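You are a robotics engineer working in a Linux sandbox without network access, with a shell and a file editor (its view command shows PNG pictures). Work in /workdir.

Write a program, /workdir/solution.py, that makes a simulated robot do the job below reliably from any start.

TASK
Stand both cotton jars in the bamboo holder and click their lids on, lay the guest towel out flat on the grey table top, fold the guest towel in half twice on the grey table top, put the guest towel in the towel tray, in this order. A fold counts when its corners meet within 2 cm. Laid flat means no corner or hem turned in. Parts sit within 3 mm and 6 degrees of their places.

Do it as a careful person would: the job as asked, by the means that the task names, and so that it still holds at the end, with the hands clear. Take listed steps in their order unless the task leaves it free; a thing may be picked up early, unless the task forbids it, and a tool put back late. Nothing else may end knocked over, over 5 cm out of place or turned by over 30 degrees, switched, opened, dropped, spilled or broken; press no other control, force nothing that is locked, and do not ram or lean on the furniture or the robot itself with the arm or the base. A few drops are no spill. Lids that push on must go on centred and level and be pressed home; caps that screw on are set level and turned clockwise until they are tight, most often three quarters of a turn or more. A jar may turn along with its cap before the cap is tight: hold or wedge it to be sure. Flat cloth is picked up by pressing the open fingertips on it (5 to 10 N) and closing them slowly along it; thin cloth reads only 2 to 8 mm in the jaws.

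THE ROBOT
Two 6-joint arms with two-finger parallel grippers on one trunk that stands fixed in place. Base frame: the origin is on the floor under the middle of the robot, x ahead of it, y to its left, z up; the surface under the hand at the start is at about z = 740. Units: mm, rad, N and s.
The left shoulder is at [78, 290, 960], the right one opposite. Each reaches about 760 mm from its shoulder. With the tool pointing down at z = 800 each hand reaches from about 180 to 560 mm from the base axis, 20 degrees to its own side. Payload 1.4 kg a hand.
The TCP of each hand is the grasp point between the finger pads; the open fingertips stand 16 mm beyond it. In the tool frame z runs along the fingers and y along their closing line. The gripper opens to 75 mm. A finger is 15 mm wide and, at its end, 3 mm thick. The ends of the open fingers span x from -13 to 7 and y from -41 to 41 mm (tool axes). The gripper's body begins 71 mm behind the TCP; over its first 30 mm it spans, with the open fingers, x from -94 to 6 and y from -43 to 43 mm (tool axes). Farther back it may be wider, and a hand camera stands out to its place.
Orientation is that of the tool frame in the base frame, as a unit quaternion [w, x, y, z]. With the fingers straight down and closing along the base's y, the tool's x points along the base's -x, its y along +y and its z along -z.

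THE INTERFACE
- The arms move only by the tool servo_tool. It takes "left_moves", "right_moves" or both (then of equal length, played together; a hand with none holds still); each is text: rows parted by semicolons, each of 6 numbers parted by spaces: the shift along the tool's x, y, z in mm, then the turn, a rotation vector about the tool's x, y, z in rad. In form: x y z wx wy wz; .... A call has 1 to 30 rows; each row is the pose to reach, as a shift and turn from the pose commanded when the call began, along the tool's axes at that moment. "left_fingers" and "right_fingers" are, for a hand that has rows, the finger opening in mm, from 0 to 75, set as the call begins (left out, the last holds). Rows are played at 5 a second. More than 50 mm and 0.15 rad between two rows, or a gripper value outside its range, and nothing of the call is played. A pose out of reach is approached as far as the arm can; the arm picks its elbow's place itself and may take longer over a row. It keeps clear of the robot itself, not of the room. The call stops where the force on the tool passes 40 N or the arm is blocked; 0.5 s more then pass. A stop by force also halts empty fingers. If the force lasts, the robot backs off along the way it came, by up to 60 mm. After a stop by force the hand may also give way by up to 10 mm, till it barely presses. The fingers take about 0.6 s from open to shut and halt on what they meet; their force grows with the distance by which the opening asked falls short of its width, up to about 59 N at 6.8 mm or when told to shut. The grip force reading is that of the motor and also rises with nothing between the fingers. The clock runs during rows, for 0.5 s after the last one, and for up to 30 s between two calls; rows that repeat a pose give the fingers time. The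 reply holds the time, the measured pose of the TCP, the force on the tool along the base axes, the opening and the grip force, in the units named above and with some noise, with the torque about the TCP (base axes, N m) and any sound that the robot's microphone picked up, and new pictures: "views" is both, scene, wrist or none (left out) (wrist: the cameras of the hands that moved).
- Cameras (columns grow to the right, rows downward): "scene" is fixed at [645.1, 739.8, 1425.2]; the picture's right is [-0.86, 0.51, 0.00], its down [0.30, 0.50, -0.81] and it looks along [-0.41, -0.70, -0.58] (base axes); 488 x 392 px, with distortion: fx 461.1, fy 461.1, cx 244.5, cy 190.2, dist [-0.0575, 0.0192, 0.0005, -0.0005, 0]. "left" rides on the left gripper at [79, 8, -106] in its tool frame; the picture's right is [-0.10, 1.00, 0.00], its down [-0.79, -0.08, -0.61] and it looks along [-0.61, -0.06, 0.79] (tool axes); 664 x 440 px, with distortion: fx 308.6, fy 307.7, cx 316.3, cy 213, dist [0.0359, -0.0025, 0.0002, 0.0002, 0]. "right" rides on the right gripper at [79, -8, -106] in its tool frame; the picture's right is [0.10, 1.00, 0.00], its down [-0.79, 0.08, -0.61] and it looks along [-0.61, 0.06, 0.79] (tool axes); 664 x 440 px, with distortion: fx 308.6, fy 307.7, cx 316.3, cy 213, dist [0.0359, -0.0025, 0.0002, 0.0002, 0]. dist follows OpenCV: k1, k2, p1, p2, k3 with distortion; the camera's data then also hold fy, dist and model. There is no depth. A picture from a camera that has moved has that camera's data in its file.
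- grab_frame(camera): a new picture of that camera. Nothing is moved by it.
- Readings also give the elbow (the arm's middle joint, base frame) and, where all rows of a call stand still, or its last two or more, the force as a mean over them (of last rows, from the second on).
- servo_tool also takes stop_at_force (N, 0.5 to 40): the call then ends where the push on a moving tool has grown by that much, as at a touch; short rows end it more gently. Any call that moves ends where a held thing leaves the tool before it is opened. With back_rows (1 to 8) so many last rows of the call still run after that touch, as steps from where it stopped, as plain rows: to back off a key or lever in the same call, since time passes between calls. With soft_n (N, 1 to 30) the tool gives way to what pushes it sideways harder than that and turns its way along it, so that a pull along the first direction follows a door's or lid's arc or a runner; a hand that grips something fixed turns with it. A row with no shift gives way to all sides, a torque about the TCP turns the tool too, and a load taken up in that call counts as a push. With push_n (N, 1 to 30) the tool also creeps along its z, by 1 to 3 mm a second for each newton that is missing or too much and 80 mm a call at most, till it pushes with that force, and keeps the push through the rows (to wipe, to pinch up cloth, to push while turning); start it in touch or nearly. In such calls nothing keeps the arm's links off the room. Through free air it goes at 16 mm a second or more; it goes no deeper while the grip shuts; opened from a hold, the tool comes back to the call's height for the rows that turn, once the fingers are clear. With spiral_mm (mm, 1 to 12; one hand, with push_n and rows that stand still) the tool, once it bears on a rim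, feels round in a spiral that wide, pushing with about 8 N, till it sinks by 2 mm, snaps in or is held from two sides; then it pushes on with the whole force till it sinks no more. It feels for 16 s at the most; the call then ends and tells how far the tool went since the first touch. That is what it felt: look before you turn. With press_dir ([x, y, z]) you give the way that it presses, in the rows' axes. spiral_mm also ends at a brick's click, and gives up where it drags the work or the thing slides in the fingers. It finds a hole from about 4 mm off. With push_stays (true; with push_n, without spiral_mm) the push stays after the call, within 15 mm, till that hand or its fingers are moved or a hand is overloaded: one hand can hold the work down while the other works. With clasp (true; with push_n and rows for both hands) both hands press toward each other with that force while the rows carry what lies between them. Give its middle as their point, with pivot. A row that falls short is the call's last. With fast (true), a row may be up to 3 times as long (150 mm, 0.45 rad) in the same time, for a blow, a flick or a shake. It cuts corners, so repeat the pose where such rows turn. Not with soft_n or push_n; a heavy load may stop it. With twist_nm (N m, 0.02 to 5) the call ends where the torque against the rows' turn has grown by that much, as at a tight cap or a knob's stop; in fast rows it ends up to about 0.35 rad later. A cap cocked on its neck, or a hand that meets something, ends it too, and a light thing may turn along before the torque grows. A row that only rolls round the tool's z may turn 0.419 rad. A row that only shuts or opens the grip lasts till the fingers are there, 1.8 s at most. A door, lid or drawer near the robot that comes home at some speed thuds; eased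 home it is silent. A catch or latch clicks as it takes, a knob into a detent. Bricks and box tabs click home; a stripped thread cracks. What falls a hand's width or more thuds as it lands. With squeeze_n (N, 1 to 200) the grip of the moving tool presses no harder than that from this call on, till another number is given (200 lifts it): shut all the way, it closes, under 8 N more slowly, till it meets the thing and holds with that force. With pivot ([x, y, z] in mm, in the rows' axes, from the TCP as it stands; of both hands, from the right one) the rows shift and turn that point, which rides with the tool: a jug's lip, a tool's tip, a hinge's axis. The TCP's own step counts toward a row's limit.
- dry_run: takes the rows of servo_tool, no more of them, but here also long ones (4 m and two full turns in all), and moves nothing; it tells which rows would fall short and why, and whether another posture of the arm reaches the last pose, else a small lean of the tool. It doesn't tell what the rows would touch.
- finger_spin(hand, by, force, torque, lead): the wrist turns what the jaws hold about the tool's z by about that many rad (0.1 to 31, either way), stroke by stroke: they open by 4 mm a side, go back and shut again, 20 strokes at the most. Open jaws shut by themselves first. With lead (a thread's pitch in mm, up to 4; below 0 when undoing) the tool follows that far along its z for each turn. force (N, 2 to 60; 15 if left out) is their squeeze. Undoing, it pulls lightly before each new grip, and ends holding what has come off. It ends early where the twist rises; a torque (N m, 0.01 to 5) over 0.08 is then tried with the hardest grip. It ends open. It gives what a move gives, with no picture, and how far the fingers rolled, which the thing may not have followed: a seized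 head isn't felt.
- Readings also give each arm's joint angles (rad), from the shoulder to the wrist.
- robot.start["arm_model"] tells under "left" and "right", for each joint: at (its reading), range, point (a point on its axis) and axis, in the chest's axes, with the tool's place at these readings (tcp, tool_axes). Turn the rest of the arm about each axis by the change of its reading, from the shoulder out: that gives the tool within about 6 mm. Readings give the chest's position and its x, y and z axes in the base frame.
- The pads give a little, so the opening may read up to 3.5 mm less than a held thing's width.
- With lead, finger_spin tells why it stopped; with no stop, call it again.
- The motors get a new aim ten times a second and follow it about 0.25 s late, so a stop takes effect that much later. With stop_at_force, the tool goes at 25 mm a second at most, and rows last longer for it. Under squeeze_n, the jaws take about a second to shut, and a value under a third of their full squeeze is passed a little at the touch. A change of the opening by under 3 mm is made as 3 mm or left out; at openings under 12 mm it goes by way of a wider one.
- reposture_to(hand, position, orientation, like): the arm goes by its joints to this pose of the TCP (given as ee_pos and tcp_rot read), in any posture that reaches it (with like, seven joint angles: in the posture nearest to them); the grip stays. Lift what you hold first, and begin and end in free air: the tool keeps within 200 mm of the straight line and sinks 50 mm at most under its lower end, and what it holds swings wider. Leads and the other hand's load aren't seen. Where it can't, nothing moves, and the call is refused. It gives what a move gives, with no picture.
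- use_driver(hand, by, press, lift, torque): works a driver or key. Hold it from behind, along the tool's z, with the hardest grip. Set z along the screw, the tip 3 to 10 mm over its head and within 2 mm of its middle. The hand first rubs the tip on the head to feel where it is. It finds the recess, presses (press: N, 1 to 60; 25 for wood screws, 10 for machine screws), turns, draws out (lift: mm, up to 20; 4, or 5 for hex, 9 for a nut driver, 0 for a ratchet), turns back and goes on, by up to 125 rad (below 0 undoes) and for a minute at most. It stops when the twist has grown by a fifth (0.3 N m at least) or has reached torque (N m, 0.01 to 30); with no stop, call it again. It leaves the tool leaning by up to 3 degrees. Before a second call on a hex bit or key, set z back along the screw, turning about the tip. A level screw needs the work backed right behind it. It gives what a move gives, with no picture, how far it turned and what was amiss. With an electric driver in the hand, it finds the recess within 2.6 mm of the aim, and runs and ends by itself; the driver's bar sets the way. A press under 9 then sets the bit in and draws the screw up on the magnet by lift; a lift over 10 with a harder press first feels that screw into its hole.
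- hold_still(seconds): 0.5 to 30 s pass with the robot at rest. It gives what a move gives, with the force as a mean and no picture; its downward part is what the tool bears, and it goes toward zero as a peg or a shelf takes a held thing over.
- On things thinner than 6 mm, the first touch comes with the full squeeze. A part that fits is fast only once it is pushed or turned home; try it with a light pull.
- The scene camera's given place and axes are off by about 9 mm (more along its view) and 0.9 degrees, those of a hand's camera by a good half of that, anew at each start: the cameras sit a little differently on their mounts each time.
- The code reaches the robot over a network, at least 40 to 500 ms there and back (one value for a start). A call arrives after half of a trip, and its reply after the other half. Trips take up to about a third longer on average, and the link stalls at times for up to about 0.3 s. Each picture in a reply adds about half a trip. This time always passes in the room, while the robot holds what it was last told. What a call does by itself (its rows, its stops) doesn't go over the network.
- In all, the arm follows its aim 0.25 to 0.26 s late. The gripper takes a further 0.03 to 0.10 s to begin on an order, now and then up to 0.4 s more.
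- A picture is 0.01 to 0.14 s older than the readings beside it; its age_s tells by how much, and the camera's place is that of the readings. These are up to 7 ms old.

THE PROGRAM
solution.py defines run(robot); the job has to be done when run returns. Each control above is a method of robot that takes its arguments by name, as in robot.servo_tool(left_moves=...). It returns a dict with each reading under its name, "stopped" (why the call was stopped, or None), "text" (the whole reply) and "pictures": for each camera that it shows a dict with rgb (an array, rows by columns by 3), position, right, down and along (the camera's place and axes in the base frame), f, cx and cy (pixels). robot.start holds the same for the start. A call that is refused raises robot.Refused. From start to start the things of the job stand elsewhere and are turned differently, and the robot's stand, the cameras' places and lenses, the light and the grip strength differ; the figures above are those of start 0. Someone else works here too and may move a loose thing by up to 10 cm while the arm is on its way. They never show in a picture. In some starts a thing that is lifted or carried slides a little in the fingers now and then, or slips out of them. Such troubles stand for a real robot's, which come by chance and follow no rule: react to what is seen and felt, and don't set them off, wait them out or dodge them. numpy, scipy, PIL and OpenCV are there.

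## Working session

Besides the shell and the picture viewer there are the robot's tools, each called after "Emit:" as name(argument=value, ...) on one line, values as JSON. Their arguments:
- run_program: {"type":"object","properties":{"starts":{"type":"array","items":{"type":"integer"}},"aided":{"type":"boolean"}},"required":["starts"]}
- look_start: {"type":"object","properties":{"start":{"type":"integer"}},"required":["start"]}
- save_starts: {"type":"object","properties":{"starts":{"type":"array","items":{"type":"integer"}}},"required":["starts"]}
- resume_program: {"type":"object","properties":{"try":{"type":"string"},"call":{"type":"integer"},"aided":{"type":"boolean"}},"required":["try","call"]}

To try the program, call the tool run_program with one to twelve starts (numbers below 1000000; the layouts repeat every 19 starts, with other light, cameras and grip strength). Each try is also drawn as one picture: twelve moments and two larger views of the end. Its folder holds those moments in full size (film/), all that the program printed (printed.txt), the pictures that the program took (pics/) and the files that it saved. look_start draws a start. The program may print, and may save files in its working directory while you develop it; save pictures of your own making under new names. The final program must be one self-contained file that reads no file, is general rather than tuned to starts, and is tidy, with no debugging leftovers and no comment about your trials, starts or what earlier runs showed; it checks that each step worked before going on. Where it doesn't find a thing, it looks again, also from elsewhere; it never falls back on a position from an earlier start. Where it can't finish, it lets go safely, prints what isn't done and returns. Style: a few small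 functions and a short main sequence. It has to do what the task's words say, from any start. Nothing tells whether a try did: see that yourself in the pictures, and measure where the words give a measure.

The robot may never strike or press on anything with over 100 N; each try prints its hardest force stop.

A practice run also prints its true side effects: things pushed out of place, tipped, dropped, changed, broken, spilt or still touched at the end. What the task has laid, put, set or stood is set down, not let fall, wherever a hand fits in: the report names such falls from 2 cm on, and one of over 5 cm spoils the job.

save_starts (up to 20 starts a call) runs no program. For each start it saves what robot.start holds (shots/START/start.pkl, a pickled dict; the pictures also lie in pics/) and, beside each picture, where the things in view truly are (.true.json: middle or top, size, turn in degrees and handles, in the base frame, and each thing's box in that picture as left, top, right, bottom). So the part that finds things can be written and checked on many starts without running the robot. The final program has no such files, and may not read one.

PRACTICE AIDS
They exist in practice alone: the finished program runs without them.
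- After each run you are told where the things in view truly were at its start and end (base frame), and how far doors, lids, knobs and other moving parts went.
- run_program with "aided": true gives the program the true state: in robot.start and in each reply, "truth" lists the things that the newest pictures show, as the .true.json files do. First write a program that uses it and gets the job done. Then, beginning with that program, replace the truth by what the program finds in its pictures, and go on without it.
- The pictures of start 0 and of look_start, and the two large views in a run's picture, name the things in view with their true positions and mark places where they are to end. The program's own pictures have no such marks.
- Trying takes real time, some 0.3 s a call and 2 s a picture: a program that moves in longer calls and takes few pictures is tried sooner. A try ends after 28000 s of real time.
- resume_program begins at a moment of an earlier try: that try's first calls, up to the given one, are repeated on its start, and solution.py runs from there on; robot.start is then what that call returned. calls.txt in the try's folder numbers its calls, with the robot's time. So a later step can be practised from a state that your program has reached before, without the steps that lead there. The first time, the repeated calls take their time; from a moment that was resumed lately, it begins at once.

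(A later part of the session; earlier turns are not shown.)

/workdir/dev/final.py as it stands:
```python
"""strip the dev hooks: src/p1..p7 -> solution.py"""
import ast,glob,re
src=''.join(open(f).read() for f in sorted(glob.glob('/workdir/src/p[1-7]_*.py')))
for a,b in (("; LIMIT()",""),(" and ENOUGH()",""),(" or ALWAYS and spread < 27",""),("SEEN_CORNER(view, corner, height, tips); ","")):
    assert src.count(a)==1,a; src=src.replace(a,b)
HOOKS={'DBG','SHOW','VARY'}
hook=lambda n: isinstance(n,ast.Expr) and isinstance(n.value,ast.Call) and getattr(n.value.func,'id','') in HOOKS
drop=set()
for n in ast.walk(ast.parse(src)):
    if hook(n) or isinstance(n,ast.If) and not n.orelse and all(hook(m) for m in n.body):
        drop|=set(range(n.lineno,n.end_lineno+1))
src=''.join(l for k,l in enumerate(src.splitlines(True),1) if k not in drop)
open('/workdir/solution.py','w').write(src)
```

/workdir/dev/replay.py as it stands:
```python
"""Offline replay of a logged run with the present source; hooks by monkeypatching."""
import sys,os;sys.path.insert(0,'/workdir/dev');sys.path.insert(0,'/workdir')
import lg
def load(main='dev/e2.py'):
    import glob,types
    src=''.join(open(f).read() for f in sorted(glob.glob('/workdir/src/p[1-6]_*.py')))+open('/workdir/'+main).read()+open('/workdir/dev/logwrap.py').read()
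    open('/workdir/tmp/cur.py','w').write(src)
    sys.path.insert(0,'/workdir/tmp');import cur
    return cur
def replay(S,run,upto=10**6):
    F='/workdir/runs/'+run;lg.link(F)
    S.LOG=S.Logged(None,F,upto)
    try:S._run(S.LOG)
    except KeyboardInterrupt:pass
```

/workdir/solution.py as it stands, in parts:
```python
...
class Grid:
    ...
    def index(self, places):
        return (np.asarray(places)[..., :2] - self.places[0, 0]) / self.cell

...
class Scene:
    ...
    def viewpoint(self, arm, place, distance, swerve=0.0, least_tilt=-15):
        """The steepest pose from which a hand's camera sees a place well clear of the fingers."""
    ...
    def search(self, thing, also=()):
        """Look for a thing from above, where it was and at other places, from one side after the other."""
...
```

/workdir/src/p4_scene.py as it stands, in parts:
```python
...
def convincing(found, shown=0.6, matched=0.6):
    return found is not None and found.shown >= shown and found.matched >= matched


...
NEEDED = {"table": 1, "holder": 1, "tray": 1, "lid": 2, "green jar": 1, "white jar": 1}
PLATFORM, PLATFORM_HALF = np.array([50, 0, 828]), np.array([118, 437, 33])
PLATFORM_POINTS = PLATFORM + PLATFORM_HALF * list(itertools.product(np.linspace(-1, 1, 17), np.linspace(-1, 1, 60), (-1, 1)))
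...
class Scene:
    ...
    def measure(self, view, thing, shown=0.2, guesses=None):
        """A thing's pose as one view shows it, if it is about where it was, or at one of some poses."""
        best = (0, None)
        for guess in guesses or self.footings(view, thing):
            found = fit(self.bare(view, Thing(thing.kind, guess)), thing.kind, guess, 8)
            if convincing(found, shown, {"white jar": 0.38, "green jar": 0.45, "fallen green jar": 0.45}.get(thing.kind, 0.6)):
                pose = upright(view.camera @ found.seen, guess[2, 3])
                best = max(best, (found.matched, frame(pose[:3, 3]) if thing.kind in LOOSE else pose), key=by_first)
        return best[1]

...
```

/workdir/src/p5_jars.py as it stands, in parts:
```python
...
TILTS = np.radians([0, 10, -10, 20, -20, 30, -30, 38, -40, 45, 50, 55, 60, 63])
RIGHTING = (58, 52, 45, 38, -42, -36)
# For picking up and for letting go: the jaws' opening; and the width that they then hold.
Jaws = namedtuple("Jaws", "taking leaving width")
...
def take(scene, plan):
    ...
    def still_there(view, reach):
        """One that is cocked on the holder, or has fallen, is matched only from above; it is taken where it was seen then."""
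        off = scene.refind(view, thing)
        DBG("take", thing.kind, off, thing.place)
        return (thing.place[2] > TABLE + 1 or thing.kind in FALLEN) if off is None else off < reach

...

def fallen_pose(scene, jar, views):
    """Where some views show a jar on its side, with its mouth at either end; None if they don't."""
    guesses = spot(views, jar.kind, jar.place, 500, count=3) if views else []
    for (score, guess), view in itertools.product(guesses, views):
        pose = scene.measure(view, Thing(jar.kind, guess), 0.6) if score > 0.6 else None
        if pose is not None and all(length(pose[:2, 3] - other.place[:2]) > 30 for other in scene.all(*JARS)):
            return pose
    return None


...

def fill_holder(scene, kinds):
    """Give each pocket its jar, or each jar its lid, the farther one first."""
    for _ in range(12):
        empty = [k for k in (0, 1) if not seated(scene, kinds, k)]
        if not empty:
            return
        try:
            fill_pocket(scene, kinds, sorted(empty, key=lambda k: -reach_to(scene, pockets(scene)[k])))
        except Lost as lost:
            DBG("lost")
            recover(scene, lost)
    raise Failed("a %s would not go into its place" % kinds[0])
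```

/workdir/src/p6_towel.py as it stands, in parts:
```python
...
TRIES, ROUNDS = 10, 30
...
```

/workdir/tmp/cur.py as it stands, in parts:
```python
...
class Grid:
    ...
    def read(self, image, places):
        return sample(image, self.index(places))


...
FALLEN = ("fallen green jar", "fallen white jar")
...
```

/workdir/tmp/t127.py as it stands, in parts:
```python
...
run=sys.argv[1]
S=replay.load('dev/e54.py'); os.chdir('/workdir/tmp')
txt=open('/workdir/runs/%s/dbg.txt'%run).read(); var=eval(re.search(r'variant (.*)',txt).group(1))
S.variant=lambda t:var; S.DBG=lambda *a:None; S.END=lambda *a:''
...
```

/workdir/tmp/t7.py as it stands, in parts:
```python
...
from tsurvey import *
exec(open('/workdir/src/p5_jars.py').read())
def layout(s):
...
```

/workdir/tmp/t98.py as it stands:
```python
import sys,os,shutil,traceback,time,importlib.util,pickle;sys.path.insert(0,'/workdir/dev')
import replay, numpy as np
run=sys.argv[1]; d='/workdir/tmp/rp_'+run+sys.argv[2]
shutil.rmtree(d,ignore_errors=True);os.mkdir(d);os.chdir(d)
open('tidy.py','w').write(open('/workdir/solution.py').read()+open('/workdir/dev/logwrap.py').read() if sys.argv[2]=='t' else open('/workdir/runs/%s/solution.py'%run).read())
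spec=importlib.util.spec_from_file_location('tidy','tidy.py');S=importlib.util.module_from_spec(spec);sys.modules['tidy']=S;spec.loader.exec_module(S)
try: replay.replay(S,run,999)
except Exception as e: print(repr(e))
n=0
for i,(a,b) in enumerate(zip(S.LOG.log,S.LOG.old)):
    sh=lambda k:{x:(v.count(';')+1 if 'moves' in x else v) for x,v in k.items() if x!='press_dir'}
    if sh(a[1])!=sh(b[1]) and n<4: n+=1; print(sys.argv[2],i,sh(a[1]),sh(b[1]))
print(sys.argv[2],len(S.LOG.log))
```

View /workdir/tmp/v.png

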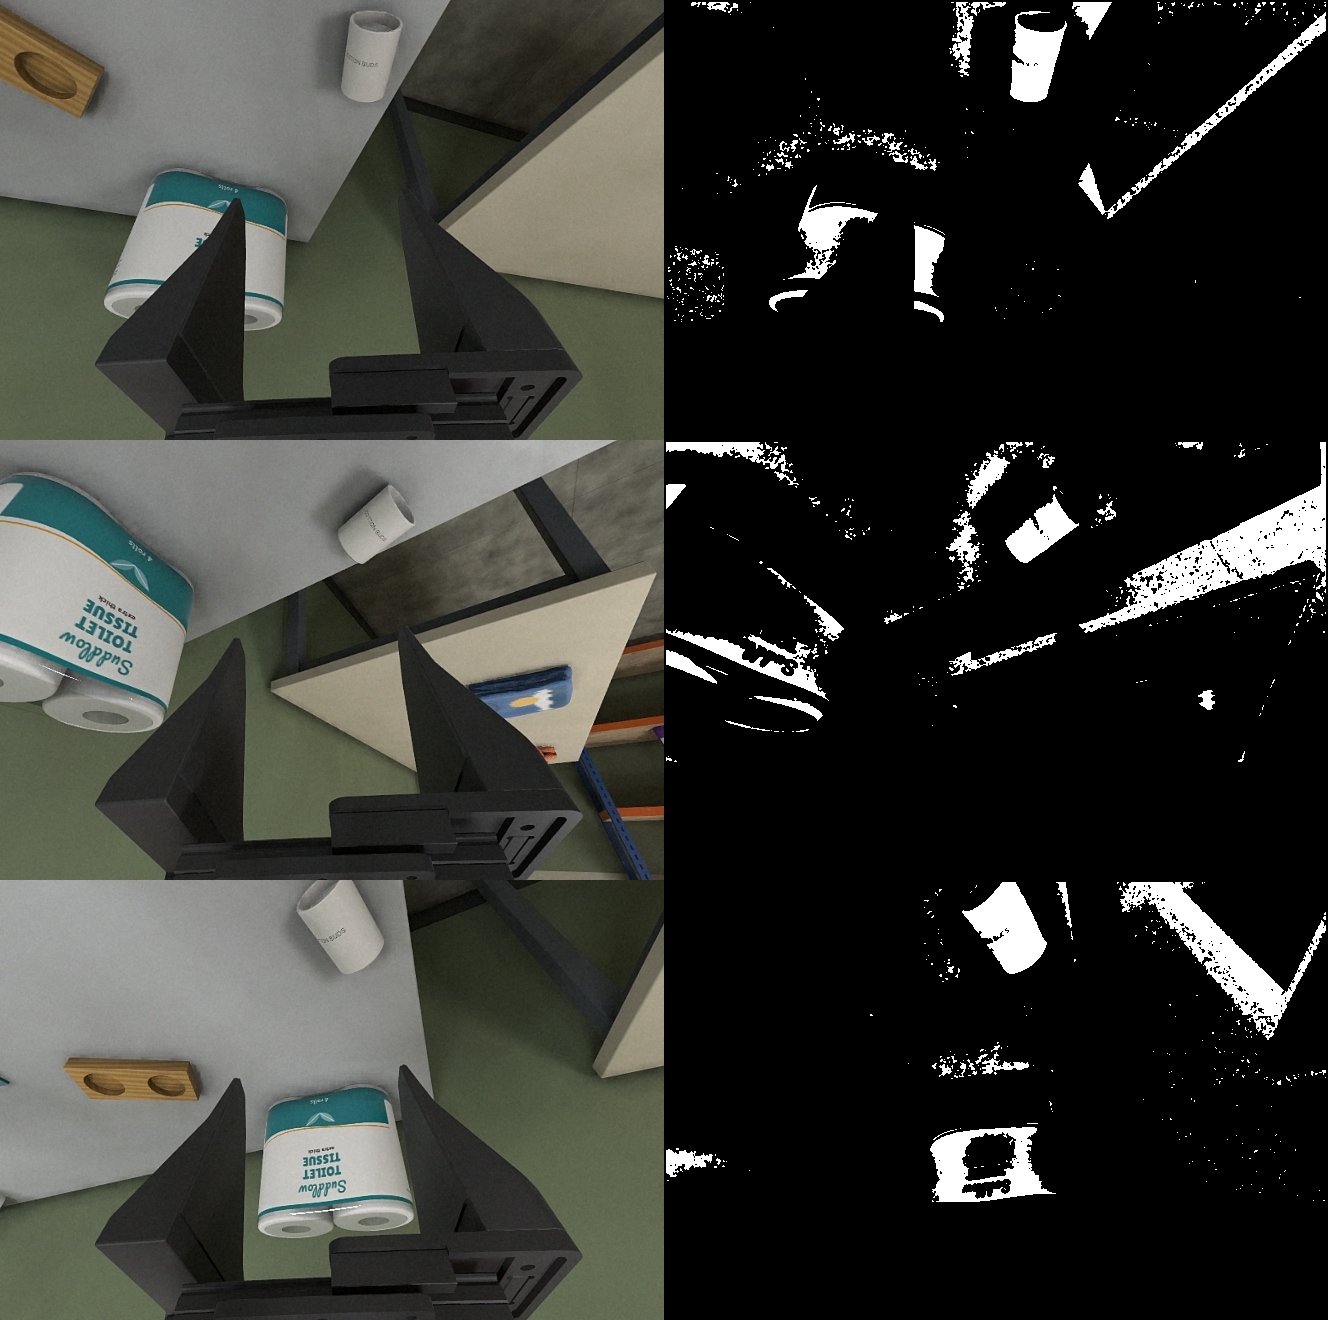

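```bash
cd /workdir; python3 - <<'E'
def sub(p,a,b):
    s=open(p).read(); assert s.count(a)==1,(p,a,s.count(a)); open(p,'w').write(s.replace(a,b))
P4='src/p4_scene.py'
sub(P4,'''            if convincing(found, shown, {"white jar": 0.38, "green jar": 0.45, "fallen green jar": 0.45}.get(thing.kind, 0.6)):''','''            if convincing(found, shown, FAINT_OUTLINES.get(thing.kind, 0.6)):''')
sub(P4,'''PLATFORM, PLATFORM_HALF =''','''FAINT_OUTLINES = {"white jar": 0.38, "green jar": 0.45, **dict.fromkeys(FALLEN, 0.42)}
PLATFORM, PLATFORM_HALF =''')
E
python3 dev/final.py; for d in runs/11[0-2]_*; do python3 - $d <<'E'
import sys,glob,os
d=sys.argv[1]; F=glob.glob(d+'/pics/*'); L=open(d+'/calls.txt').read().splitlines()
T=[os.path.getmtime(f) for f in F]
r=open(d+'/printed.txt').read().split('real')[-1].strip()[:6] if 'real' in open(d+'/printed.txt').read() else ''
print(d[5:],len(L),'calls',L[-1][:30],'| min %.0f'%((max(T)-min(T))/60),r)
E
done; nproc; uptime; (time python3 tmp/t98.py 111_start137 t) 2>&1 | tail -8
```

```text
110_start140 239 calls 239 615.0 s servo_tool | min 0 113
111_start131 422 calls 422 1002.9 s servo_tool | min 0 1697
111_start132 495 calls 495 1305.7 s servo_tool | min 0 2149
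111_start133 293 calls 293 772.3 s servo_tool | min 0 1164
111_start136 503 calls 503 1402.5 s servo_tool | min 0 2210
111_start137 301 calls 301 741.3 s servo_tool | min 0 1219
111_start138 478 calls 478 1214.1 s servo_tool | min 0 2114
111_start139 456 calls 456 1214.2 s servo_tool | min 0 1858
111_start142 557 calls 557 1291.2 s servo_tool | min 0 2088
111_start144 506 calls 506 1323.9 s servo_tool | min 0 1928
111_start145 484 calls 484 1202.7 s servo_tool | min 0 2090
111_start146 254 calls 254 698.1 s servo_tool | min 0 994
111_start149 315 calls 315 815.4 s servo_tool | min 0 1254
112_start152 521 calls 521 1248.6 s servo_tool | min 0 
112_start153 431 calls 431 1209.8 s servo_tool | min 0 
112_start154 273 calls 273 677.6 s servo_tool | min 0 
112_start155 73 calls 73 216.3 s servo_tool | min 0 
112_start157 63 calls 63 175.0 s servo_tool | min 0 
112_start159 356 calls 356 839.1 s servo_tool | min 0 
112_start160 347 calls 347 962.4 s servo_tool | min 0 
112_start162 418 calls 418 947.0 s servo_tool | min 0 
112_start164 379 calls 379 859.7 s servo_tool | min 0 
112_start166 281 calls 281 714.9 s servo_tool | min 0 
112_start167 316 calls 316 844.9 s servo_tool | min 0 
112_start170 484 calls 484 1229.0 s servo_tool | min 0 
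2
 11:04:54 up 21:49,  0 users,  load average: 0.37, 2.60, 3.63
The corners met within 14 mm on the table and 6 mm in the tray.
The job is done.
t 273 {'right_moves': 8} {'right_moves': 9}
t 302

real	1m36.862s
user	1m38.681s
sys	0m0.948s
```

```bash
cd /workdir; grep -n "TRIES\|ROUNDS" solution.py; sed -n '/^def do_towel/,/^def /p' solution.py; diff final_0945.py solution.py | grep -c '^>'; awk 'length>130' solution.py | wc -l; grep -n "DBG\|END(\|SHOW\|pickle\|open(" solution.py; python3 -m pyflakes solution.py 2>&1 | head; sed -n '/^def fallen_pose/,/^def fill_holder/p' solution.py | awk 'length>125'
```

```text
2042:    for count in range(ROUNDS):
2064:TRIES, ROUNDS = 10, 30
2364:    for margin in np.linspace(3, 0, TRIES):
def do_towel(scene):
    """Flatten and fold the towel and put it in the tray, beginning anew wherever a step comes out wrong.

    The first results have to be within the measure by a margin, since it is only read to a few millimetres.
    """
    make_room(scene)
    heap = scene.one("towel")
    scene.things.remove(heap)
    near, corner = heap.place[:2], None
    for margin in np.linspace(3, 0, TRIES):
        station = find_station(scene)
        corner, spread = fold_twice(scene, station, lay_flat(scene, station, near, corner))
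        if corner is not None and (spread < MEETING - margin / 2 or not margin):
            corner, spread_in_tray = put_away(scene, corner)
            if max(spread, spread_in_tray + margin) < MEETING:
                print("The corners met within %.0f mm on the table and %.0f mm in the tray." % (spread, spread_in_tray))
                return
        print("The towel has not come out neat enough.")
        near = station.middle
    raise Failed("the towel would not fold neatly")


# ---------------------------------------------------------------- making room

# The towel is folded best before the robot's middle, so the tray has to keep to the right of this.
TRAY_SIDE = -240
SHIFTS = [at_height(distance * toward(angle), 0) for distance in range(20, 321, 15) for angle in np.arange(18) * np.pi / 9]


def footprint(thing):
164
0
python3.13: No module named pyflakes
    posts = [(arm, scene.viewpoint(arm, middle, 270, swerve, 20)) for arm in scene.rig.arms for swerve in np.arange(-4, 5) * 0.3]
        plan = righting if righting.cost < np.inf else plan_fallen(scene, jar, np.outer([1, -1], np.arange(30, 151, 10)).ravel())
```

```bash
cd /workdir; python3 - <<'E'
def sub(p,a,b):
    s=open(p).read(); assert s.count(a)==1,(p,a,s.count(a)); open(p,'w').write(s.replace(a,b))
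P5='src/p5_jars.py'
sub('src/p6_towel.py','TRIES, ROUNDS = 10, 30','TRIES, ROUNDS = 6, 30')
sub(P5,'RIGHTING = (58, 52, 45, 38, -42, -36)\n','')
s=open(P5).read(); a=s.index('def fallen_pose('); b=s.index('def fill_holder(')
part=s[a:b]; s=s[:a]+s[b:]
s+='''

# ---------------------------------------------------------------- a jar that has fallen over

# Degrees between the fingers and the jar's axis: those with which it can be stood up, and all with which it can be lifted.
RIGHTING = (58, 52, 45, 38, -42, -36)
LIFTING = (*range(30, 151, 10), *range(-30, -151, -10))


'''+part.rstrip()+'\n'
open(P5,'w').write(s)
sub(P5,'np.outer([1, -1], np.arange(30, 151, 10)).ravel()','LIFTING')
sub(P5,'''    posts = [(arm, scene.viewpoint(arm, middle, 270, swerve, 20)) for arm in scene.rig.arms for swerve in np.arange(-4, 5) * 0.3]
''','''    posts = [(arm, scene.viewpoint(arm, middle, 270, 0.3 * step, 20)) for arm in scene.rig.arms for step in range(-4, 5)]
''')
sub(P5,'''        """One that is cocked on the holder, or has fallen, is matched only from above; it is taken where it was seen then."""''','''        """One that has fallen, or is cocked on the holder, is matched only from above and taken where it was seen then."""''')
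E
python3 dev/final.py; sed -n '/^def fill_holder/,/^# -.*towel/p' solution.py | head -150; python3 -c "import solution"; cp solution.py final_1108.py; rm -rf src_1108; cp -r src src_1108
cat > tmp/t128.py <<'E'
import sys,os;sys.path.insert(0,'/workdir/dev')
import replay,re
S=replay.load('dev/e54.py'); os.chdir('/workdir/tmp')
for run in sys.argv[1:]:
    var=eval(re.search(r'variant (.*)',open('/workdir/runs/%s/dbg.txt'%run).read()).group(1))
    S.variant=lambda t:var; S.DBG=lambda *a:a[0] in('FALLEN','hollow') and print(*a); S.END=lambda *a:''
    replay.replay(S,run); print(run,len(S.LOG.log))
E
python3 tmp/t128.py 115_start144 115_start140
```

```text
def fill_holder(scene, kinds):
    """Give each pocket its jar, or each jar its lid, the farther one first."""
    for _ in range(12):
        empty = [k for k in (0, 1) if not seated(scene, kinds, k)]
        if not empty:
            return
        try:
            fill_pocket(scene, kinds, sorted(empty, key=lambda k: -reach_to(scene, pockets(scene)[k])))
        except Lost as lost:
            recover(scene, lost)
    raise Failed("a %s would not go into its place" % kinds[0])


# ---------------------------------------------------------------- a jar that has fallen over

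# Degrees between the fingers and the jar's axis: those with which it can be stood up, and all with which it can be lifted.
RIGHTING = (58, 52, 45, 38, -42, -36)
LIFTING = (*range(30, 151, 10), *range(-30, -151, -10))


def fallen_pose(scene, jar, views):
    """Where some views show a jar on its side, with its mouth at either end; None if they don't."""
    guesses = spot(views, jar.kind, jar.place, 500, count=3) if views else []
    for (score, guess), view in itertools.product(guesses, views):
        pose = scene.measure(view, Thing(jar.kind, guess), 0.6) if score > 0.6 else None
        if pose is not None and all(length(pose[:2, 3] - other.place[:2]) > 30 for other in scene.all(*JARS)):
            return pose
    return None


def hollow(view, jar):
    """Whether the end of a fallen jar that lies toward x shows a hollow, and not a plain face."""
    seen = inverse(view.camera) @ jar.pose @ ON_SIDE
    points = np.vstack([ring(radius, JAR_HEIGHT) for radius in (1, 7, 13, 19)])
    light = np.log(sample(view.layers["light"], view.pixels(carry(seen, points))) + 0.05)
    uneven = np.std(light - points @ np.linalg.lstsq(points, light)[0])
    usual_step = np.median(abs(np.diff(light.reshape(4, -1), axis=0)))
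    return uneven > 0.05 and usual_step > 0.036


def find_mouth(scene, jar):
    """Look at a slant at one end of a fallen jar, and turn its pose so that the mouth lies toward x."""
    middle, half_turn = jar.place + JAR_RADIUS * UP, frame(rotation=about_z(np.pi))

    def facing(camera):
        return unit(camera[:3, 3] - middle) @ jar.pose[:3, 0]

    posts = [(arm, scene.viewpoint(arm, middle, 270, 0.3 * step, 20)) for arm in scene.rig.arms for step in range(-4, 5)]
    posts = [(abs(abs(facing(pose @ arm.mount)) - 0.6), arm, pose) for arm, pose in posts if pose is not None]
    for _, arm, pose in sorted(posts, key=by_first)[:4]:
        scene.park(scene.rig.other(arm))
        view = scene.look({arm: pose})[0]
        if scene.refind(view, jar) is not None:
            if facing(view.camera) < 0:
                jar.pose = jar.pose @ half_turn
            if not hollow(view, jar):
                jar.pose = jar.pose @ half_turn
            return
    raise Lost(jar)


def plan_fallen(scene, jar, tilts):
    """The easiest grip from above on a fallen jar, at one of some angles to its axis."""
    plans = [Plan(0, jar, arm, tilt, np.pi * (tilt < 0)) for arm in scene.rig.arms for tilt in np.radians(tilts)]
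    plans = [plan._replace(cost=strain(scene, plan.arm, jar, jar.place, grip_on(jar, plan.take_yaw, plan.tilt), 75)
                           + 1 - abs(np.sin(plan.tilt))) for plan in plans]
    return min(plans, key=by_first)


def lay_handy(scene, plan):
    """Lay the fallen jar that a hand holds where, and the way round that, it is easily stood up."""
    arm, jar = plan.arm, plan.thing
    for place, yaw in itertools.product(free_places(scene, jar.place, 30), np.arange(16) * np.pi / 8):
        lying = Thing("fallen " + jar.kind, frame(place, about_z(yaw)))
        goal = grip_on(lying, plan.take_yaw, plan.tilt)
        if strain(scene, arm, jar, place, goal, 75) < 1 and plan_fallen(scene, lying, RIGHTING).cost < 1:
            scene.go({arm: shifted(goal, 20 * UP)}, step=23)
            check_grip(scene, plan)
            scene.rig.move({arm: [shifted(goal, -4 * UP)]}, step=3, stop_at_force=14)
            return let_go(scene, arm, jar, place)
    raise Failed("there is no place to put the %s down" % jar.kind)


def stand_up(scene, unseen):
    """Stand up a jar that is not seen standing; if no hand can as it lies, lay it somewhere handier."""
    jar, kind = unseen.thing, unseen.thing.kind
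    scene.moved(jar, jar.pose)
    try:
        jar.kind = "fallen " + kind
        pose = fallen_pose(scene, jar, unseen.views)
        if pose is None:
            raise unseen
        jar.pose = pose
        find_mouth(scene, jar)
        righting = plan_fallen(scene, jar, RIGHTING)
        plan = righting if righting.cost < np.inf else plan_fallen(scene, jar, LIFTING)
        if plan.cost == np.inf:
            raise Failed("no hand can grip the %s" % jar.kind)
        take(scene, plan)
    finally:
        jar.kind = kind
    plan.arm.held = Thing(kind, inverse(hand_on(kind, np.zeros(3), plan.take_yaw, plan.tilt)))
    scene.rig.move({plan.arm: [shifted(plan.arm.pose, 40 * UP)]}, step=10)
    if plan is righting:
        return put_aside(scene, plan, free_places(scene, jar.place, 80))
    lay_handy(scene, plan)
    raise Lost(jar)


def recover(scene, lost):
    """Find a lost thing again, and see to it that it stands."""
    for _ in range(6):
        try:
            try:
                return scene.search(lost.args[0], lost.args[1:])
            except Unseen as unseen:
                if unseen.thing.kind not in JARS:
                    raise
                stand_up(scene, unseen)
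                lost = Lost(unseen.thing)
        except Lost as again:
            lost = again
    raise Failed("the %s could not be stood up" % lost.args[0].kind)


# ---------------------------------------------------------------- seeing the towel
hollow 0.185 0.139 
FALLEN [419.7 323.9 740. ] 113.22684974313265 left -100.0 0.2970896109652049 inf
Traceback (most recent call last):
  File "/workdir/tmp/cur.py", line 1499, in recover
    return scene.search(lost.args[0], lost.args[1:])
           ~~~~~~~~~~~~^^^^^^^^^^^^^^^^^^^^^^^^^^^^^
  File "/workdir/tmp/cur.py", line 1037, in search
    raise Unseen(thing, views)
cur.Unseen: the white jar is not to be found

During handling of the above exception, another exception occurred:

Traceback (most recent call last):
  File "/workdir/tmp/t128.py", line 7, in <module>
    replay.replay(S,run); print(run,len(S.LOG.log))
    ~~~~~~~~~~~~~^^^^^^^
  File "/workdir/dev/replay.py", line 13, in replay
    try:S._run(S.LOG)
        ~~~~~~^^^^^^^
  File "/workdir/tmp/cur.py", line 2567, in run
    recover(scene, Lost(jar)); print('stands at', jar.place)
    ~~~~~~~^^^^^^^^^^^^^^^^^^
  File "/workdir/tmp/cur.py", line 1503, in recover
    stand_up(scene, unseen)
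    ~~~~~~~~^^^^^^^^^^^^^^^
  File "/workdir/tmp/cur.py", line 1483, in stand_up
    take(scene, plan)
    ~~~~^^^^^^^^^^^^^
  File "/workdir/tmp/cur.py", line 1154, in take
    if still_there(rig.views(arm)[0], 10):
                   ~~~~~~~~~^^^^^
  File "/workdir/tmp/cur.py", line 345, in views
    return [View(arm, self.reply["pictures"][arm.name], self.other(arm).body()) for arm in arms]
                      ~~~~~~~~~~~~~~~~~~~~~~^^^^^^^^^^
KeyError: 'left'
```

Emit:
run_program(starts=[171,174,175,176,177,179,180,182,184,185,187,188])

```text
start 171: the program ran to its end; ended at 833 s after 312 calls; force stops 0; side effects: none; picture: runs/116_start171/film.png
truly, at the start (base frame, mm): bamboo holder middle [527.0, 192.0, 750.0], turned -112.0 degrees; cotton bud jar middle [230.0, 400.0, 775.0], turned 92.0 degrees; cotton pad jar middle [349.0, 171.0, 775.0], turned 56.0 degrees; bamboo lid middle [243.0, 314.0, 754.0], turned -116.0 degrees; bamboo lid middle [349.0, 297.0, 754.0], turned -87.0 degrees; guest towel middle [405.0, -76.0, 758.0], its own corners [[349.0, -105.0, 743.0], [450.0, -182.0, 743.0], [497.0, 75.0, 743.0], [314.0, -78.0, 775.0]], 33% lying open; grey table top top [538.0, -100.0, 740.0], turned -90.0 degrees; tray top [388.0, -475.0, 746.0], turned -90.0 degrees
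truly, at the end (base frame, mm): bamboo holder middle [527.0, 197.0, 750.0], turned -110.0 degrees; cotton bud jar middle [512.0, 156.0, 783.0], turned 34.0 degrees; cotton pad jar middle [542.0, 237.0, 783.0], turned 70.0 degrees; bamboo lid middle [512.0, 156.0, 826.0], turned 146.0 degrees; bamboo lid middle [542.0, 237.0, 826.0], turned -94.0 degrees; guest towel middle [412.0, -474.0, 758.0], its own corners [[526.0, -516.0, 759.0], [520.0, -521.0, 766.0], [523.0, -515.0, 749.0], [526.0, -512.0, 754.0]], 27% lying open; grey table top top [538.0, -100.0, 740.0], turned -90.0 degrees; tray top [388.0, -474.0, 746.0], turned -88.0 degrees; towel tray middle [388.0, -474.0, 752.0], turned -88.0 degrees
The corners met within 7 mm on the table and 10 mm in the tray.
The job is done.

start 174: the program ran to its end; ended at 1115 s after 409 calls; force stops 0; side effects: none; picture: runs/116_start174/film.png
truly, at the start (base frame, mm): bamboo holder middle [528.0, -135.0, 750.0], turned -165.0 degrees; cotton bud jar middle [588.0, 68.0, 775.0], turned 72.0 degrees; cotton pad jar middle [691.0, -86.0, 775.0], turned -125.0 degrees; bamboo lid middle [336.0, -29.0, 754.0], turned -161.0 degrees; bamboo lid middle [383.0, 39.0, 754.0], turned -58.0 degrees; guest towel middle [315.0, -297.0, 758.0], its own corners [[265.0, -260.0, 743.0], [259.0, -389.0, 743.0], [493.0, -296.0, 743.0], [232.0, -220.0, 779.0]], 31% lying open; grey table top top [380.0, -380.0, 740.0], turned -135.0 degrees; towel tray middle [9.0, -540.0, 752.0], turned -135.0 degrees
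truly, at the end (base frame, mm): bamboo holder middle [534.0, -135.0, 750.0], turned -164.0 degrees; cotton bud jar middle [575.0, -124.0, 783.0], turned 55.0 degrees; cotton pad jar middle [491.0, -146.0, 783.0], turned -153.0 degrees; bamboo lid middle [575.0, -124.0, 826.0], turned 174.0 degrees; bamboo lid middle [491.0, -146.0, 826.0], turned -85.0 degrees; guest towel middle [26.0, -578.0, 757.0], its own corners [[61.0, -688.0, 754.0], [60.0, -689.0, 749.0], [57.0, -685.0, 784.0], [58.0, -691.0, 760.0]], 26% lying open; grey table top top [380.0, -380.0, 740.0], turned -135.0 degrees; tray top [6.0, -549.0, 746.0], turned -134.0 degrees; towel tray middle [6.0, -549.0, 752.0], turned -134.0 degrees
The towel has not come out neat enough.
The corners met within 10 mm on the table and 6 mm in the tray.
The job is done.

start 175: the program ran to its end; ended at 1159 s after 432 calls; force stops 0; side effects: none; picture: runs/116_start175/film.png
truly, at the start (base frame, mm): bamboo holder middle [536.0, 234.0, 750.0], turned 49.0 degrees; cotton bud jar middle [436.0, 80.0, 775.0], turned -23.0 degrees; cotton pad jar middle [416.0, -7.0, 775.0], turned 83.0 degrees; bamboo lid middle [277.0, 77.0, 754.0], turned -22.0 degrees; bamboo lid middle [291.0, 166.0, 754.0], turned 78.0 degrees; guest towel middle [448.0, -186.0, 758.0], its own corners [[393.0, -193.0, 743.0], [462.0, -296.0, 743.0], [579.0, -62.0, 743.0], [335.0, -179.0, 771.0]], 32% lying open; grey table top top [538.0, -200.0, 740.0], turned -90.0 degrees; tray top [388.0, -575.0, 746.0], turned -90.0 degrees
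truly, at the end (base frame, mm): bamboo holder middle [536.0, 234.0, 750.0], turned 49.0 degrees; cotton bud jar middle [564.0, 267.0, 783.0], turned 7.0 degrees; cotton pad jar middle [507.0, 202.0, 783.0], turned 113.0 degrees; bamboo lid middle [564.0, 267.0, 826.0], turned 37.0 degrees; bamboo lid middle [507.0, 202.0, 826.0], turned 97.0 degrees; guest towel middle [423.0, -571.0, 758.0], its own corners [[533.0, -613.0, 749.0], [533.0, -610.0, 754.0], [533.0, -610.0, 761.0], [530.0, -610.0, 776.0]], 26% lying open; grey table top top [538.0, -200.0, 740.0], turned -90.0 degrees; tray top [395.0, -574.0, 746.0], turned -87.0 degrees; towel tray middle [395.0, -574.0, 752.0], turned -87.0 degrees
The towel has not come out neat enough.
The corners met within 8 mm on the table and 5 mm in the tray.
The job is done.

start 176: the program ran to its end; ended at 1071 s after 439 calls; force stops 0; side effects: none; picture: runs/116_start176/film.png
truly, at the start (base frame, mm): bamboo holder middle [599.0, 333.0, 750.0], turned 74.0 degrees; cotton bud jar middle [275.0, 384.0, 775.0], turned -85.0 degrees; cotton pad jar middle [381.0, 274.0, 775.0], turned 166.0 degrees; bamboo lid middle [194.0, 399.0, 754.0], turned -8.0 degrees; bamboo lid middle [254.0, 213.0, 754.0], turned 53.0 degrees; guest towel middle [418.0, 78.0, 758.0], its own corners [[357.0, 92.0, 743.0], [402.0, -33.0, 743.0], [576.0, 176.0, 743.0], [311.0, 115.0, 768.0]], 34% lying open; grey table top top [488.0, 50.0, 740.0], turned -90.0 degrees; tray top [338.0, -325.0, 746.0], turned -90.0 degrees; towel tray middle [338.0, -325.0, 752.0], turned -90.0 degrees
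truly, at the end (base frame, mm): bamboo holder middle [603.0, 339.0, 750.0], turned 72.0 degrees; cotton bud jar middle [590.0, 297.0, 783.0], turned -153.0 degrees; cotton pad jar middle [616.0, 380.0, 783.0], turned 176.0 degrees; bamboo lid middle [590.0, 297.0, 826.0], turned -32.0 degrees; bamboo lid middle [616.0, 380.0, 826.0], turned 144.0 degrees; guest towel middle [374.0, -333.0, 758.0], its own corners [[469.0, -393.0, 779.0], [478.0, -390.0, 758.0], [478.0, -382.0, 753.0], [476.0, -386.0, 749.0]], 27% lying open; grey table top top [488.0, 50.0, 740.0], turned -90.0 degrees; tray top [341.0, -329.0, 746.0], turned -89.0 degrees; towel tray middle [341.0, -329.0, 752.0], turned -89.0 degrees
The corners met within 9 mm on the table and 11 mm in the tray.
The job is done.

start 177: the program ran to its end; ended at 757 s after 268 calls; force stops 1, the hardest at 40 N; side effects: none; picture: runs/116_start177/film.png
truly, at the start (base frame, mm): bamboo holder middle [365.0, 491.0, 750.0], turned -101.0 degrees; cotton bud jar middle [275.0, 342.0, 775.0], turned 148.0 degrees; cotton pad jar middle [501.0, 341.0, 775.0], turned 32.0 degrees; bamboo lid middle [197.0, 539.0, 754.0], turned 78.0 degrees; bamboo lid middle [366.0, 319.0, 754.0], turned 154.0 degrees; guest towel middle [395.0, 82.0, 759.0], its own corners [[336.0, 62.0, 743.0], [441.0, -17.0, 743.0], [492.0, 230.0, 743.0], [284.0, 61.0, 779.0]], 31% lying open; grey table top top [488.0, 100.0, 740.0], turned -90.0 degrees; tray top [338.0, -275.0, 746.0], turned -90.0 degrees; towel tray middle [338.0, -275.0, 752.0], turned -90.0 degrees
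truly, at the end (base frame, mm): bamboo holder middle [365.0, 491.0, 750.0], turned -101.0 degrees; cotton bud jar middle [373.0, 532.0, 783.0], turned 173.0 degrees; cotton pad jar middle [357.0, 448.0, 783.0], turned 52.0 degrees; bamboo lid middle [357.0, 448.0, 826.0], turned 59.0 degrees; bamboo lid middle [373.0, 532.0, 826.0], turned -174.0 degrees; guest towel middle [368.0, -273.0, 758.0], its own corners [[478.0, -318.0, 762.0], [472.0, -319.0, 773.0], [478.0, -320.0, 749.0], [479.0, -316.0, 755.0]], 26% lying open; grey table top top [488.0, 100.0, 740.0], turned -90.0 degrees; tray top [342.0, -279.0, 746.0], turned -89.0 degrees; towel tray middle [342.0, -279.0, 752.0], turned -89.0 degrees
The corners met within 11 mm on the table and 6 mm in the tray.
The job is done.

start 179: the program ran to its end; ended at 1116 s after 390 calls; force stops 0; side effects: none; picture: runs/116_start179/film.png
truly, at the start (base frame, mm): bamboo holder middle [527.0, -88.0, 750.0], turned 139.0 degrees; cotton bud jar middle [695.0, -165.0, 775.0], turned 123.0 degrees; cotton pad jar middle [430.0, 44.0, 775.0], turned 41.0 degrees; bamboo lid middle [619.0, -56.0, 754.0], turned 118.0 degrees; bamboo lid middle [545.0, 174.0, 754.0], turned 5.0 degrees; guest towel middle [336.0, -300.0, 758.0], its own corners [[303.0, -247.0, 743.0], [251.0, -368.0, 743.0], [497.0, -365.0, 743.0], [298.0, -191.0, 776.0]], 33% lying open; grey table top top [416.0, -345.0, 740.0], turned -135.0 degrees; towel tray middle [45.0, -504.0, 752.0], turned -135.0 degrees
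truly, at the end (base frame, mm): bamboo holder middle [526.0, -94.0, 750.0], turned 133.0 degrees; cotton bud jar middle [496.0, -63.0, 783.0], turned 142.0 degrees; cotton pad jar middle [556.0, -124.0, 783.0], turned 9.0 degrees; bamboo lid middle [496.0, -63.0, 826.0], turned 113.0 degrees; bamboo lid middle [556.0, -124.0, 826.0], turned -27.0 degrees; guest towel middle [62.0, -537.0, 758.0], its own corners [[98.0, -650.0, 754.0], [103.0, -644.0, 749.0], [87.0, -648.0, 772.0], [92.0, -655.0, 762.0]], 27% lying open; grey table top top [416.0, -345.0, 740.0], turned -135.0 degrees; towel tray middle [40.0, -513.0, 752.0], turned -134.0 degrees
The corners met within 12 mm on the table and 10 mm in the tray.
The job is done.

start 180: the program ran to its end; ended at 697 s after 260 calls; force stops 1, the hardest at 40 N; side effects: none; picture: runs/116_start180/film.png
truly, at the start (base frame, mm): bamboo holder middle [525.0, 292.0, 750.0], turned -91.0 degrees; cotton bud jar middle [339.0, 170.0, 775.0], turned 154.0 degrees; cotton pad jar middle [630.0, 260.0, 775.0], turned 59.0 degrees; bamboo lid middle [412.0, 359.0, 754.0], turned -68.0 degrees; bamboo lid middle [436.0, 237.0, 754.0], turned -45.0 degrees; guest towel middle [453.0, -78.0, 759.0], its own corners [[406.0, -113.0, 743.0], [519.0, -169.0, 743.0], [523.0, 89.0, 743.0], [333.0, -101.0, 762.0]], 35% lying open; grey table top top [588.0, -50.0, 740.0], turned -90.0 degrees; tray top [438.0, -425.0, 746.0], turned -90.0 degrees; towel tray middle [438.0, -425.0, 752.0], turned -90.0 degrees
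truly, at the end (base frame, mm): bamboo holder middle [530.0, 298.0, 750.0], turned -91.0 degrees; cotton bud jar middle [531.0, 341.0, 783.0], turned -176.0 degrees; cotton pad jar middle [529.0, 254.0, 783.0], turned 55.0 degrees; bamboo lid middle [529.0, 254.0, 826.0], turned -85.0 degrees; bamboo lid middle [531.0, 341.0, 826.0], turned -30.0 degrees; guest towel middle [464.0, -425.0, 758.0], its own corners [[575.0, -468.0, 759.0], [566.0, -472.0, 775.0], [573.0, -471.0, 749.0], [575.0, -465.0, 753.0]], 26% lying open; grey table top top [588.0, -50.0, 740.0], turned -90.0 degrees; tray top [438.0, -426.0, 746.0], turned -89.0 degrees; towel tray middle [438.0, -426.0, 752.0], turned -89.0 degrees
The corners met within 10 mm on the table and 10 mm in the tray.
The job is done.

start 182: the program ran to its end; ended at 722 s after 280 calls; force stops 1, the hardest at 41 N; side effects: none; picture: runs/116_start182/film.png
truly, at the start (base frame, mm): bamboo holder middle [607.0, 335.0, 750.0], turned 56.0 degrees; cotton bud jar middle [273.0, 422.0, 775.0], turned -51.0 degrees; cotton pad jar middle [416.0, 393.0, 775.0], turned -167.0 degrees; bamboo lid middle [342.0, 190.0, 754.0], turned -106.0 degrees; bamboo lid middle [313.0, 319.0, 754.0], turned -6.0 degrees; guest towel middle [460.0, -5.0, 759.0], its own corners [[412.0, -36.0, 743.0], [526.0, -90.0, 743.0], [503.0, 169.0, 743.0], [350.0, -48.0, 770.0]], 31% lying open; grey table top top [538.0, 0.0, 740.0], turned -90.0 degrees; tray top [388.0, -375.0, 746.0], turned -90.0 degrees; towel tray middle [388.0, -375.0, 752.0], turned -90.0 degrees
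truly, at the end (base frame, mm): bamboo holder middle [612.0, 346.0, 750.0], turned 56.0 degrees; cotton bud jar middle [588.0, 309.0, 783.0], turned -116.0 degrees; cotton pad jar middle [635.0, 381.0, 783.0], turned -179.0 degrees; bamboo lid middle [635.0, 381.0, 826.0], turned -62.0 degrees; bamboo lid middle [588.0, 309.0, 826.0], turned -57.0 degrees; guest towel middle [426.0, -383.0, 758.0], its own corners [[522.0, -437.0, 781.0], [532.0, -432.0, 760.0], [532.0, -429.0, 754.0], [531.0, -433.0, 749.0]], 26% lying open; grey table top top [538.0, 0.0, 740.0], turned -90.0 degrees; tray top [394.0, -374.0, 746.0], turned -89.0 degrees; towel tray middle [394.0, -374.0, 752.0], turned -89.0 degrees
The corners met within 14 mm on the table and 13 mm in the tray.
The job is done.

start 184: the program ran to its end; ended at 1638 s after 675 calls; force stops 1, the hardest at 40 N; side effects: none; picture: runs/116_start184/film.png
truly, at the start (base frame, mm): bamboo holder middle [537.0, 235.0, 750.0], turned 77.0 degrees; cotton bud jar middle [445.0, 381.0, 775.0], turned -2.0 degrees; cotton pad jar middle [394.0, 156.0, 775.0], turned -144.0 degrees; bamboo lid middle [290.0, 52.0, 754.0], turned 165.0 degrees; bamboo lid middle [236.0, 148.0, 754.0], turned -130.0 degrees; guest towel middle [436.0, -98.0, 758.0], its own corners [[379.0, -95.0, 743.0], [422.0, -212.0, 743.0], [588.0, 24.0, 743.0], [330.0, -61.0, 778.0]], 36% lying open; grey table top top [538.0, -100.0, 740.0], turned -90.0 degrees; tray top [388.0, -475.0, 746.0], turned -90.0 degrees; towel tray middle [388.0, -475.0, 752.0], turned -90.0 degrees
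truly, at the end (base frame, mm): bamboo holder middle [540.0, 244.0, 750.0], turned 83.0 degrees; cotton bud jar middle [534.0, 201.0, 783.0], turned -26.0 degrees; cotton pad jar middle [545.0, 286.0, 783.0], turned -121.0 degrees; bamboo lid middle [545.0, 286.0, 826.0], turned -132.0 degrees; bamboo lid middle [534.0, 201.0, 826.0], turned -57.0 degrees; guest towel middle [417.0, -474.0, 758.0], its own corners [[529.0, -518.0, 760.0], [520.0, -522.0, 771.0], [527.0, -518.0, 749.0], [529.0, -514.0, 754.0]], 26% lying open; grey table top top [538.0, -100.0, 740.0], turned -90.0 degrees; tray top [391.0, -474.0, 746.0], turned -88.0 degrees; towel tray middle [391.0, -474.0, 752.0], turned -88.0 degrees
The towel has not come out neat enough.
The towel has not come out neat enough.
The corners met within 10 mm on the table and 9 mm in the tray.
The job is done.

start 185: the program ran to its end; ended at 1348 s after 562 calls; force stops 0; side effects: none; picture: runs/116_start185/film.png
truly, at the start (base frame, mm): bamboo holder middle [449.0, 291.0, 750.0], turned 106.0 degrees; cotton bud jar middle [249.0, 228.0, 775.0], turned -94.0 degrees; cotton pad jar middle [694.0, 150.0, 775.0], turned 37.0 degrees; bamboo lid middle [290.0, 355.0, 754.0], turned 132.0 degrees; bamboo lid middle [275.0, 103.0, 754.0], turned 80.0 degrees; guest towel middle [484.0, -90.0, 759.0], its own corners [[427.0, -85.0, 743.0], [477.0, -197.0, 743.0], [632.0, -8.0, 743.0], [369.0, -44.0, 761.0]], 32% lying open; grey table top top [538.0, -100.0, 740.0], turned -90.0 degrees; tray top [388.0, -475.0, 746.0], turned -90.0 degrees
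truly, at the end (base frame, mm): bamboo holder middle [448.0, 291.0, 750.0], turned 106.0 degrees; cotton bud jar middle [460.0, 250.0, 783.0], turned -80.0 degrees; cotton pad jar middle [436.0, 332.0, 783.0], turned 56.0 degrees; bamboo lid middle [460.0, 250.0, 826.0], turned 123.0 degrees; bamboo lid middle [436.0, 332.0, 826.0], turned 129.0 degrees; guest towel middle [425.0, -483.0, 758.0], its own corners [[527.0, -536.0, 755.0], [527.0, -538.0, 749.0], [520.0, -535.0, 782.0], [527.0, -537.0, 761.0]], 26% lying open; grey table top top [538.0, -100.0, 740.0], turned -90.0 degrees; tray top [389.0, -476.0, 746.0], turned -88.0 degrees; towel tray middle [389.0, -476.0, 752.0], turned -88.0 degrees
The corners met within 14 mm on the table and 9 mm in the tray.
The job is done.

start 187: the program ran to its end; ended at 803 s after 307 calls; force stops 0; side effects: none; picture: runs/116_start187/film.png
truly, at the start (base frame, mm): bamboo holder middle [714.0, 41.0, 750.0], turned -174.0 degrees; cotton bud jar middle [523.0, 13.0, 775.0], turned 166.0 degrees; cotton pad jar middle [363.0, 129.0, 775.0], turned -152.0 degrees; bamboo lid middle [268.0, 195.0, 754.0], turned -102.0 degrees; bamboo lid middle [394.0, -55.0, 754.0], turned 27.0 degrees; guest towel middle [489.0, -247.0, 759.0], its own corners [[423.0, -239.0, 743.0], [491.0, -357.0, 743.0], [631.0, -153.0, 743.0], [375.0, -214.0, 770.0]], 31% lying open; grey table top top [588.0, -250.0, 740.0], turned -90.0 degrees; tray top [438.0, -625.0, 746.0], turned -90.0 degrees
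truly, at the end (base frame, mm): bamboo holder middle [712.0, 52.0, 750.0], turned -167.0 degrees; cotton bud jar middle [752.0, 61.0, 783.0], turned 173.0 degrees; cotton pad jar middle [670.0, 41.0, 783.0], turned -148.0 degrees; bamboo lid middle [670.0, 41.0, 826.0], turned -54.0 degrees; bamboo lid middle [752.0, 61.0, 826.0], turned 29.0 degrees; guest towel middle [464.0, -620.0, 758.0], its own corners [[577.0, -670.0, 749.0], [577.0, -664.0, 757.0], [577.0, -656.0, 762.0], [564.0, -663.0, 767.0]], 27% lying open; grey table top top [588.0, -250.0, 740.0], turned -90.0 degrees; tray top [440.0, -622.0, 746.0], turned -89.0 degrees; towel tray middle [440.0, -622.0, 752.0], turned -89.0 degrees
The corners met within 17 mm on the table and 13 mm in the tray.
The job is done.

start 188: the program ran to its end; ended at 1038 s after 414 calls; force stops 1, the hardest at 42 N; side effects: none; picture: runs/116_start188/film.png
truly, at the start (base frame, mm): bamboo holder middle [502.0, 500.0, 750.0], turned -74.0 degrees; cotton bud jar middle [475.0, 239.0, 775.0], turned 97.0 degrees; cotton pad jar middle [337.0, 282.0, 775.0], turned 61.0 degrees; bamboo lid middle [599.0, 256.0, 754.0], turned -35.0 degrees; bamboo lid middle [280.0, 175.0, 754.0], turned -79.0 degrees; guest towel middle [404.0, 33.0, 758.0], its own corners [[347.0, 11.0, 743.0], [436.0, -78.0, 743.0], [520.0, 171.0, 743.0], [295.0, 40.0, 780.0]], 35% lying open; grey table top top [538.0, 0.0, 740.0], turned -90.0 degrees; tray top [388.0, -375.0, 746.0], turned -90.0 degrees; towel tray middle [388.0, -375.0, 752.0], turned -90.0 degrees
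truly, at the end (base frame, mm): bamboo holder middle [502.0, 500.0, 750.0], turned -74.0 degrees; cotton bud jar middle [513.0, 458.0, 783.0], turned 125.0 degrees; cotton pad jar middle [490.0, 541.0, 783.0], turned 95.0 degrees; bamboo lid middle [490.0, 541.0, 826.0], turned -1.0 degrees; bamboo lid middle [513.0, 458.0, 826.0], turned 2.0 degrees; guest towel middle [432.0, -384.0, 757.0], its own corners [[533.0, -444.0, 754.0], [533.0, -447.0, 749.0], [522.0, -441.0, 782.0], [534.0, -442.0, 769.0]], 26% lying open; grey table top top [538.0, 0.0, 740.0], turned -90.0 degrees; tray top [394.0, -373.0, 746.0], turned -87.0 degrees; towel tray middle [394.0, -373.0, 752.0], turned -87.0 degrees
The towel has not come out neat enough.
The corners met within 13 mm on the table and 11 mm in the tray.
The job is done.
```

```bash
cd /workdir; cmp solution.py final_1108.py && echo same; python3 - <<'E'
import numpy as np,itertools
D={171:([[526,-516,759],[520,-521,766],[523,-515,749],[526,-512,754]],(527,197,-110),[(512,156),(542,237)]),
174:([[61,-688,754],[60,-689,749],[57,-685,784],[58,-691,760]],(534,-135,-164),[(575,-124),(491,-146)]),
175:([[533,-613,749],[533,-610,754],[533,-610,761],[530,-610,776]],(536,234,49),[(564,267),(507,202)]),
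176:([[469,-393,779],[478,-390,758],[478,-382,753],[476,-386,749]],(603,339,72),[(590,297),(616,380)]),
177:([[478,-318,762],[472,-319,773],[478,-320,749],[479,-316,755]],(365,491,-101),[(373,532),(357,448)]),
179:([[98,-650,754],[103,-644,749],[87,-648,772],[92,-655,762]],(526,-94,133),[(496,-63),(556,-124)]),
180:([[575,-468,759],[566,-472,775],[573,-471,749],[575,-465,753]],(530,298,-91),[(531,341),(529,254)]),
182:([[522,-437,781],[532,-432,760],[532,-429,754],[531,-433,749]],(612,346,56),[(588,309),(635,381)]),
184:([[529,-518,760],[520,-522,771],[527,-518,749],[529,-514,754]],(540,244,83),[(534,201),(545,286)]),
185:([[527,-536,755],[527,-538,749],[520,-535,782],[527,-537,761]],(448,291,106),[(460,250),(436,332)]),
187:([[577,-670,749],[577,-664,757],[577,-656,762],[564,-663,767]],(712,52,-167),[(752,61),(670,41)]),
188:([[533,-444,754],[533,-447,749],[522,-441,782],[534,-442,769]],(502,500,-74),[(513,458),(490,541)])}
for k,(C,h,J) in D.items():
    C=np.array(C,float); a=np.radians(h[2]); P=[np.array(h[:2])+s*43*np.array([np.cos(a),np.sin(a)]) for s in(1,-1)]
    print(k,'plan %.0f'%max(np.linalg.norm((p-q)[:2]) for p,q in itertools.combinations(C,2)),'height %.0f'%np.ptp(C[:,2]),'jars',[round(min(np.linalg.norm(p-j) for p in P),1) for j in J])
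E
ls runs/116_start184; head -3 runs/116_start184/calls.txt | cut -c1-300; grep -il "thud\|slip\|left the" runs/116_*/*.txt; python3 - <<'E'
import cv2,glob,numpy as np
F=sorted(glob.glob('/workdir/runs/116_*')); print(sorted(glob.glob(F[0]+'/film/*'))[-4:]); print(cv2.imread(F[0]+'/film.png').shape)
E
```

```text
same
171 plan 11 height 17 jars [np.float64(0.7), np.float64(0.5)]
174 plan 6 height 35 jars [np.float64(0.9), np.float64(1.9)]
175 plan 4 height 27 jars [np.float64(0.6), np.float64(0.9)]
176 plan 14 height 30 jars [np.float64(1.1), np.float64(0.3)]
177 plan 8 height 24 jars [np.float64(1.2), np.float64(0.8)]
179 plan 16 height 23 jars [np.float64(0.8), np.float64(1.6)]
180 plan 11 height 26 jars [np.float64(0.2), np.float64(1.0)]
182 plan 13 height 32 jars [np.float64(1.4), np.float64(1.2)]
184 plan 12 height 22 jars [np.float64(0.8), np.float64(0.7)]
185 plan 8 height 33 jars [np.float64(0.4), np.float64(0.4)]
187 plan 15 height 18 jars [np.float64(2.0), np.float64(1.3)]
188 plan 13 height 33 jars [np.float64(1.1), np.float64(0.4)]
calls.txt
film
film.png
pics
printed.txt
solution.py
1 4.5 s servo_tool
2 5.3 s servo_tool
3 7.9 s servo_tool
['/workdir/runs/116_start171/film/08_456s.png', '/workdir/runs/116_start171/film/09_566s.png', '/workdir/runs/116_start171/film/10_701s.png', '/workdir/runs/116_start171/film/11_833s.png']
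(1000, 1280, 3)
```

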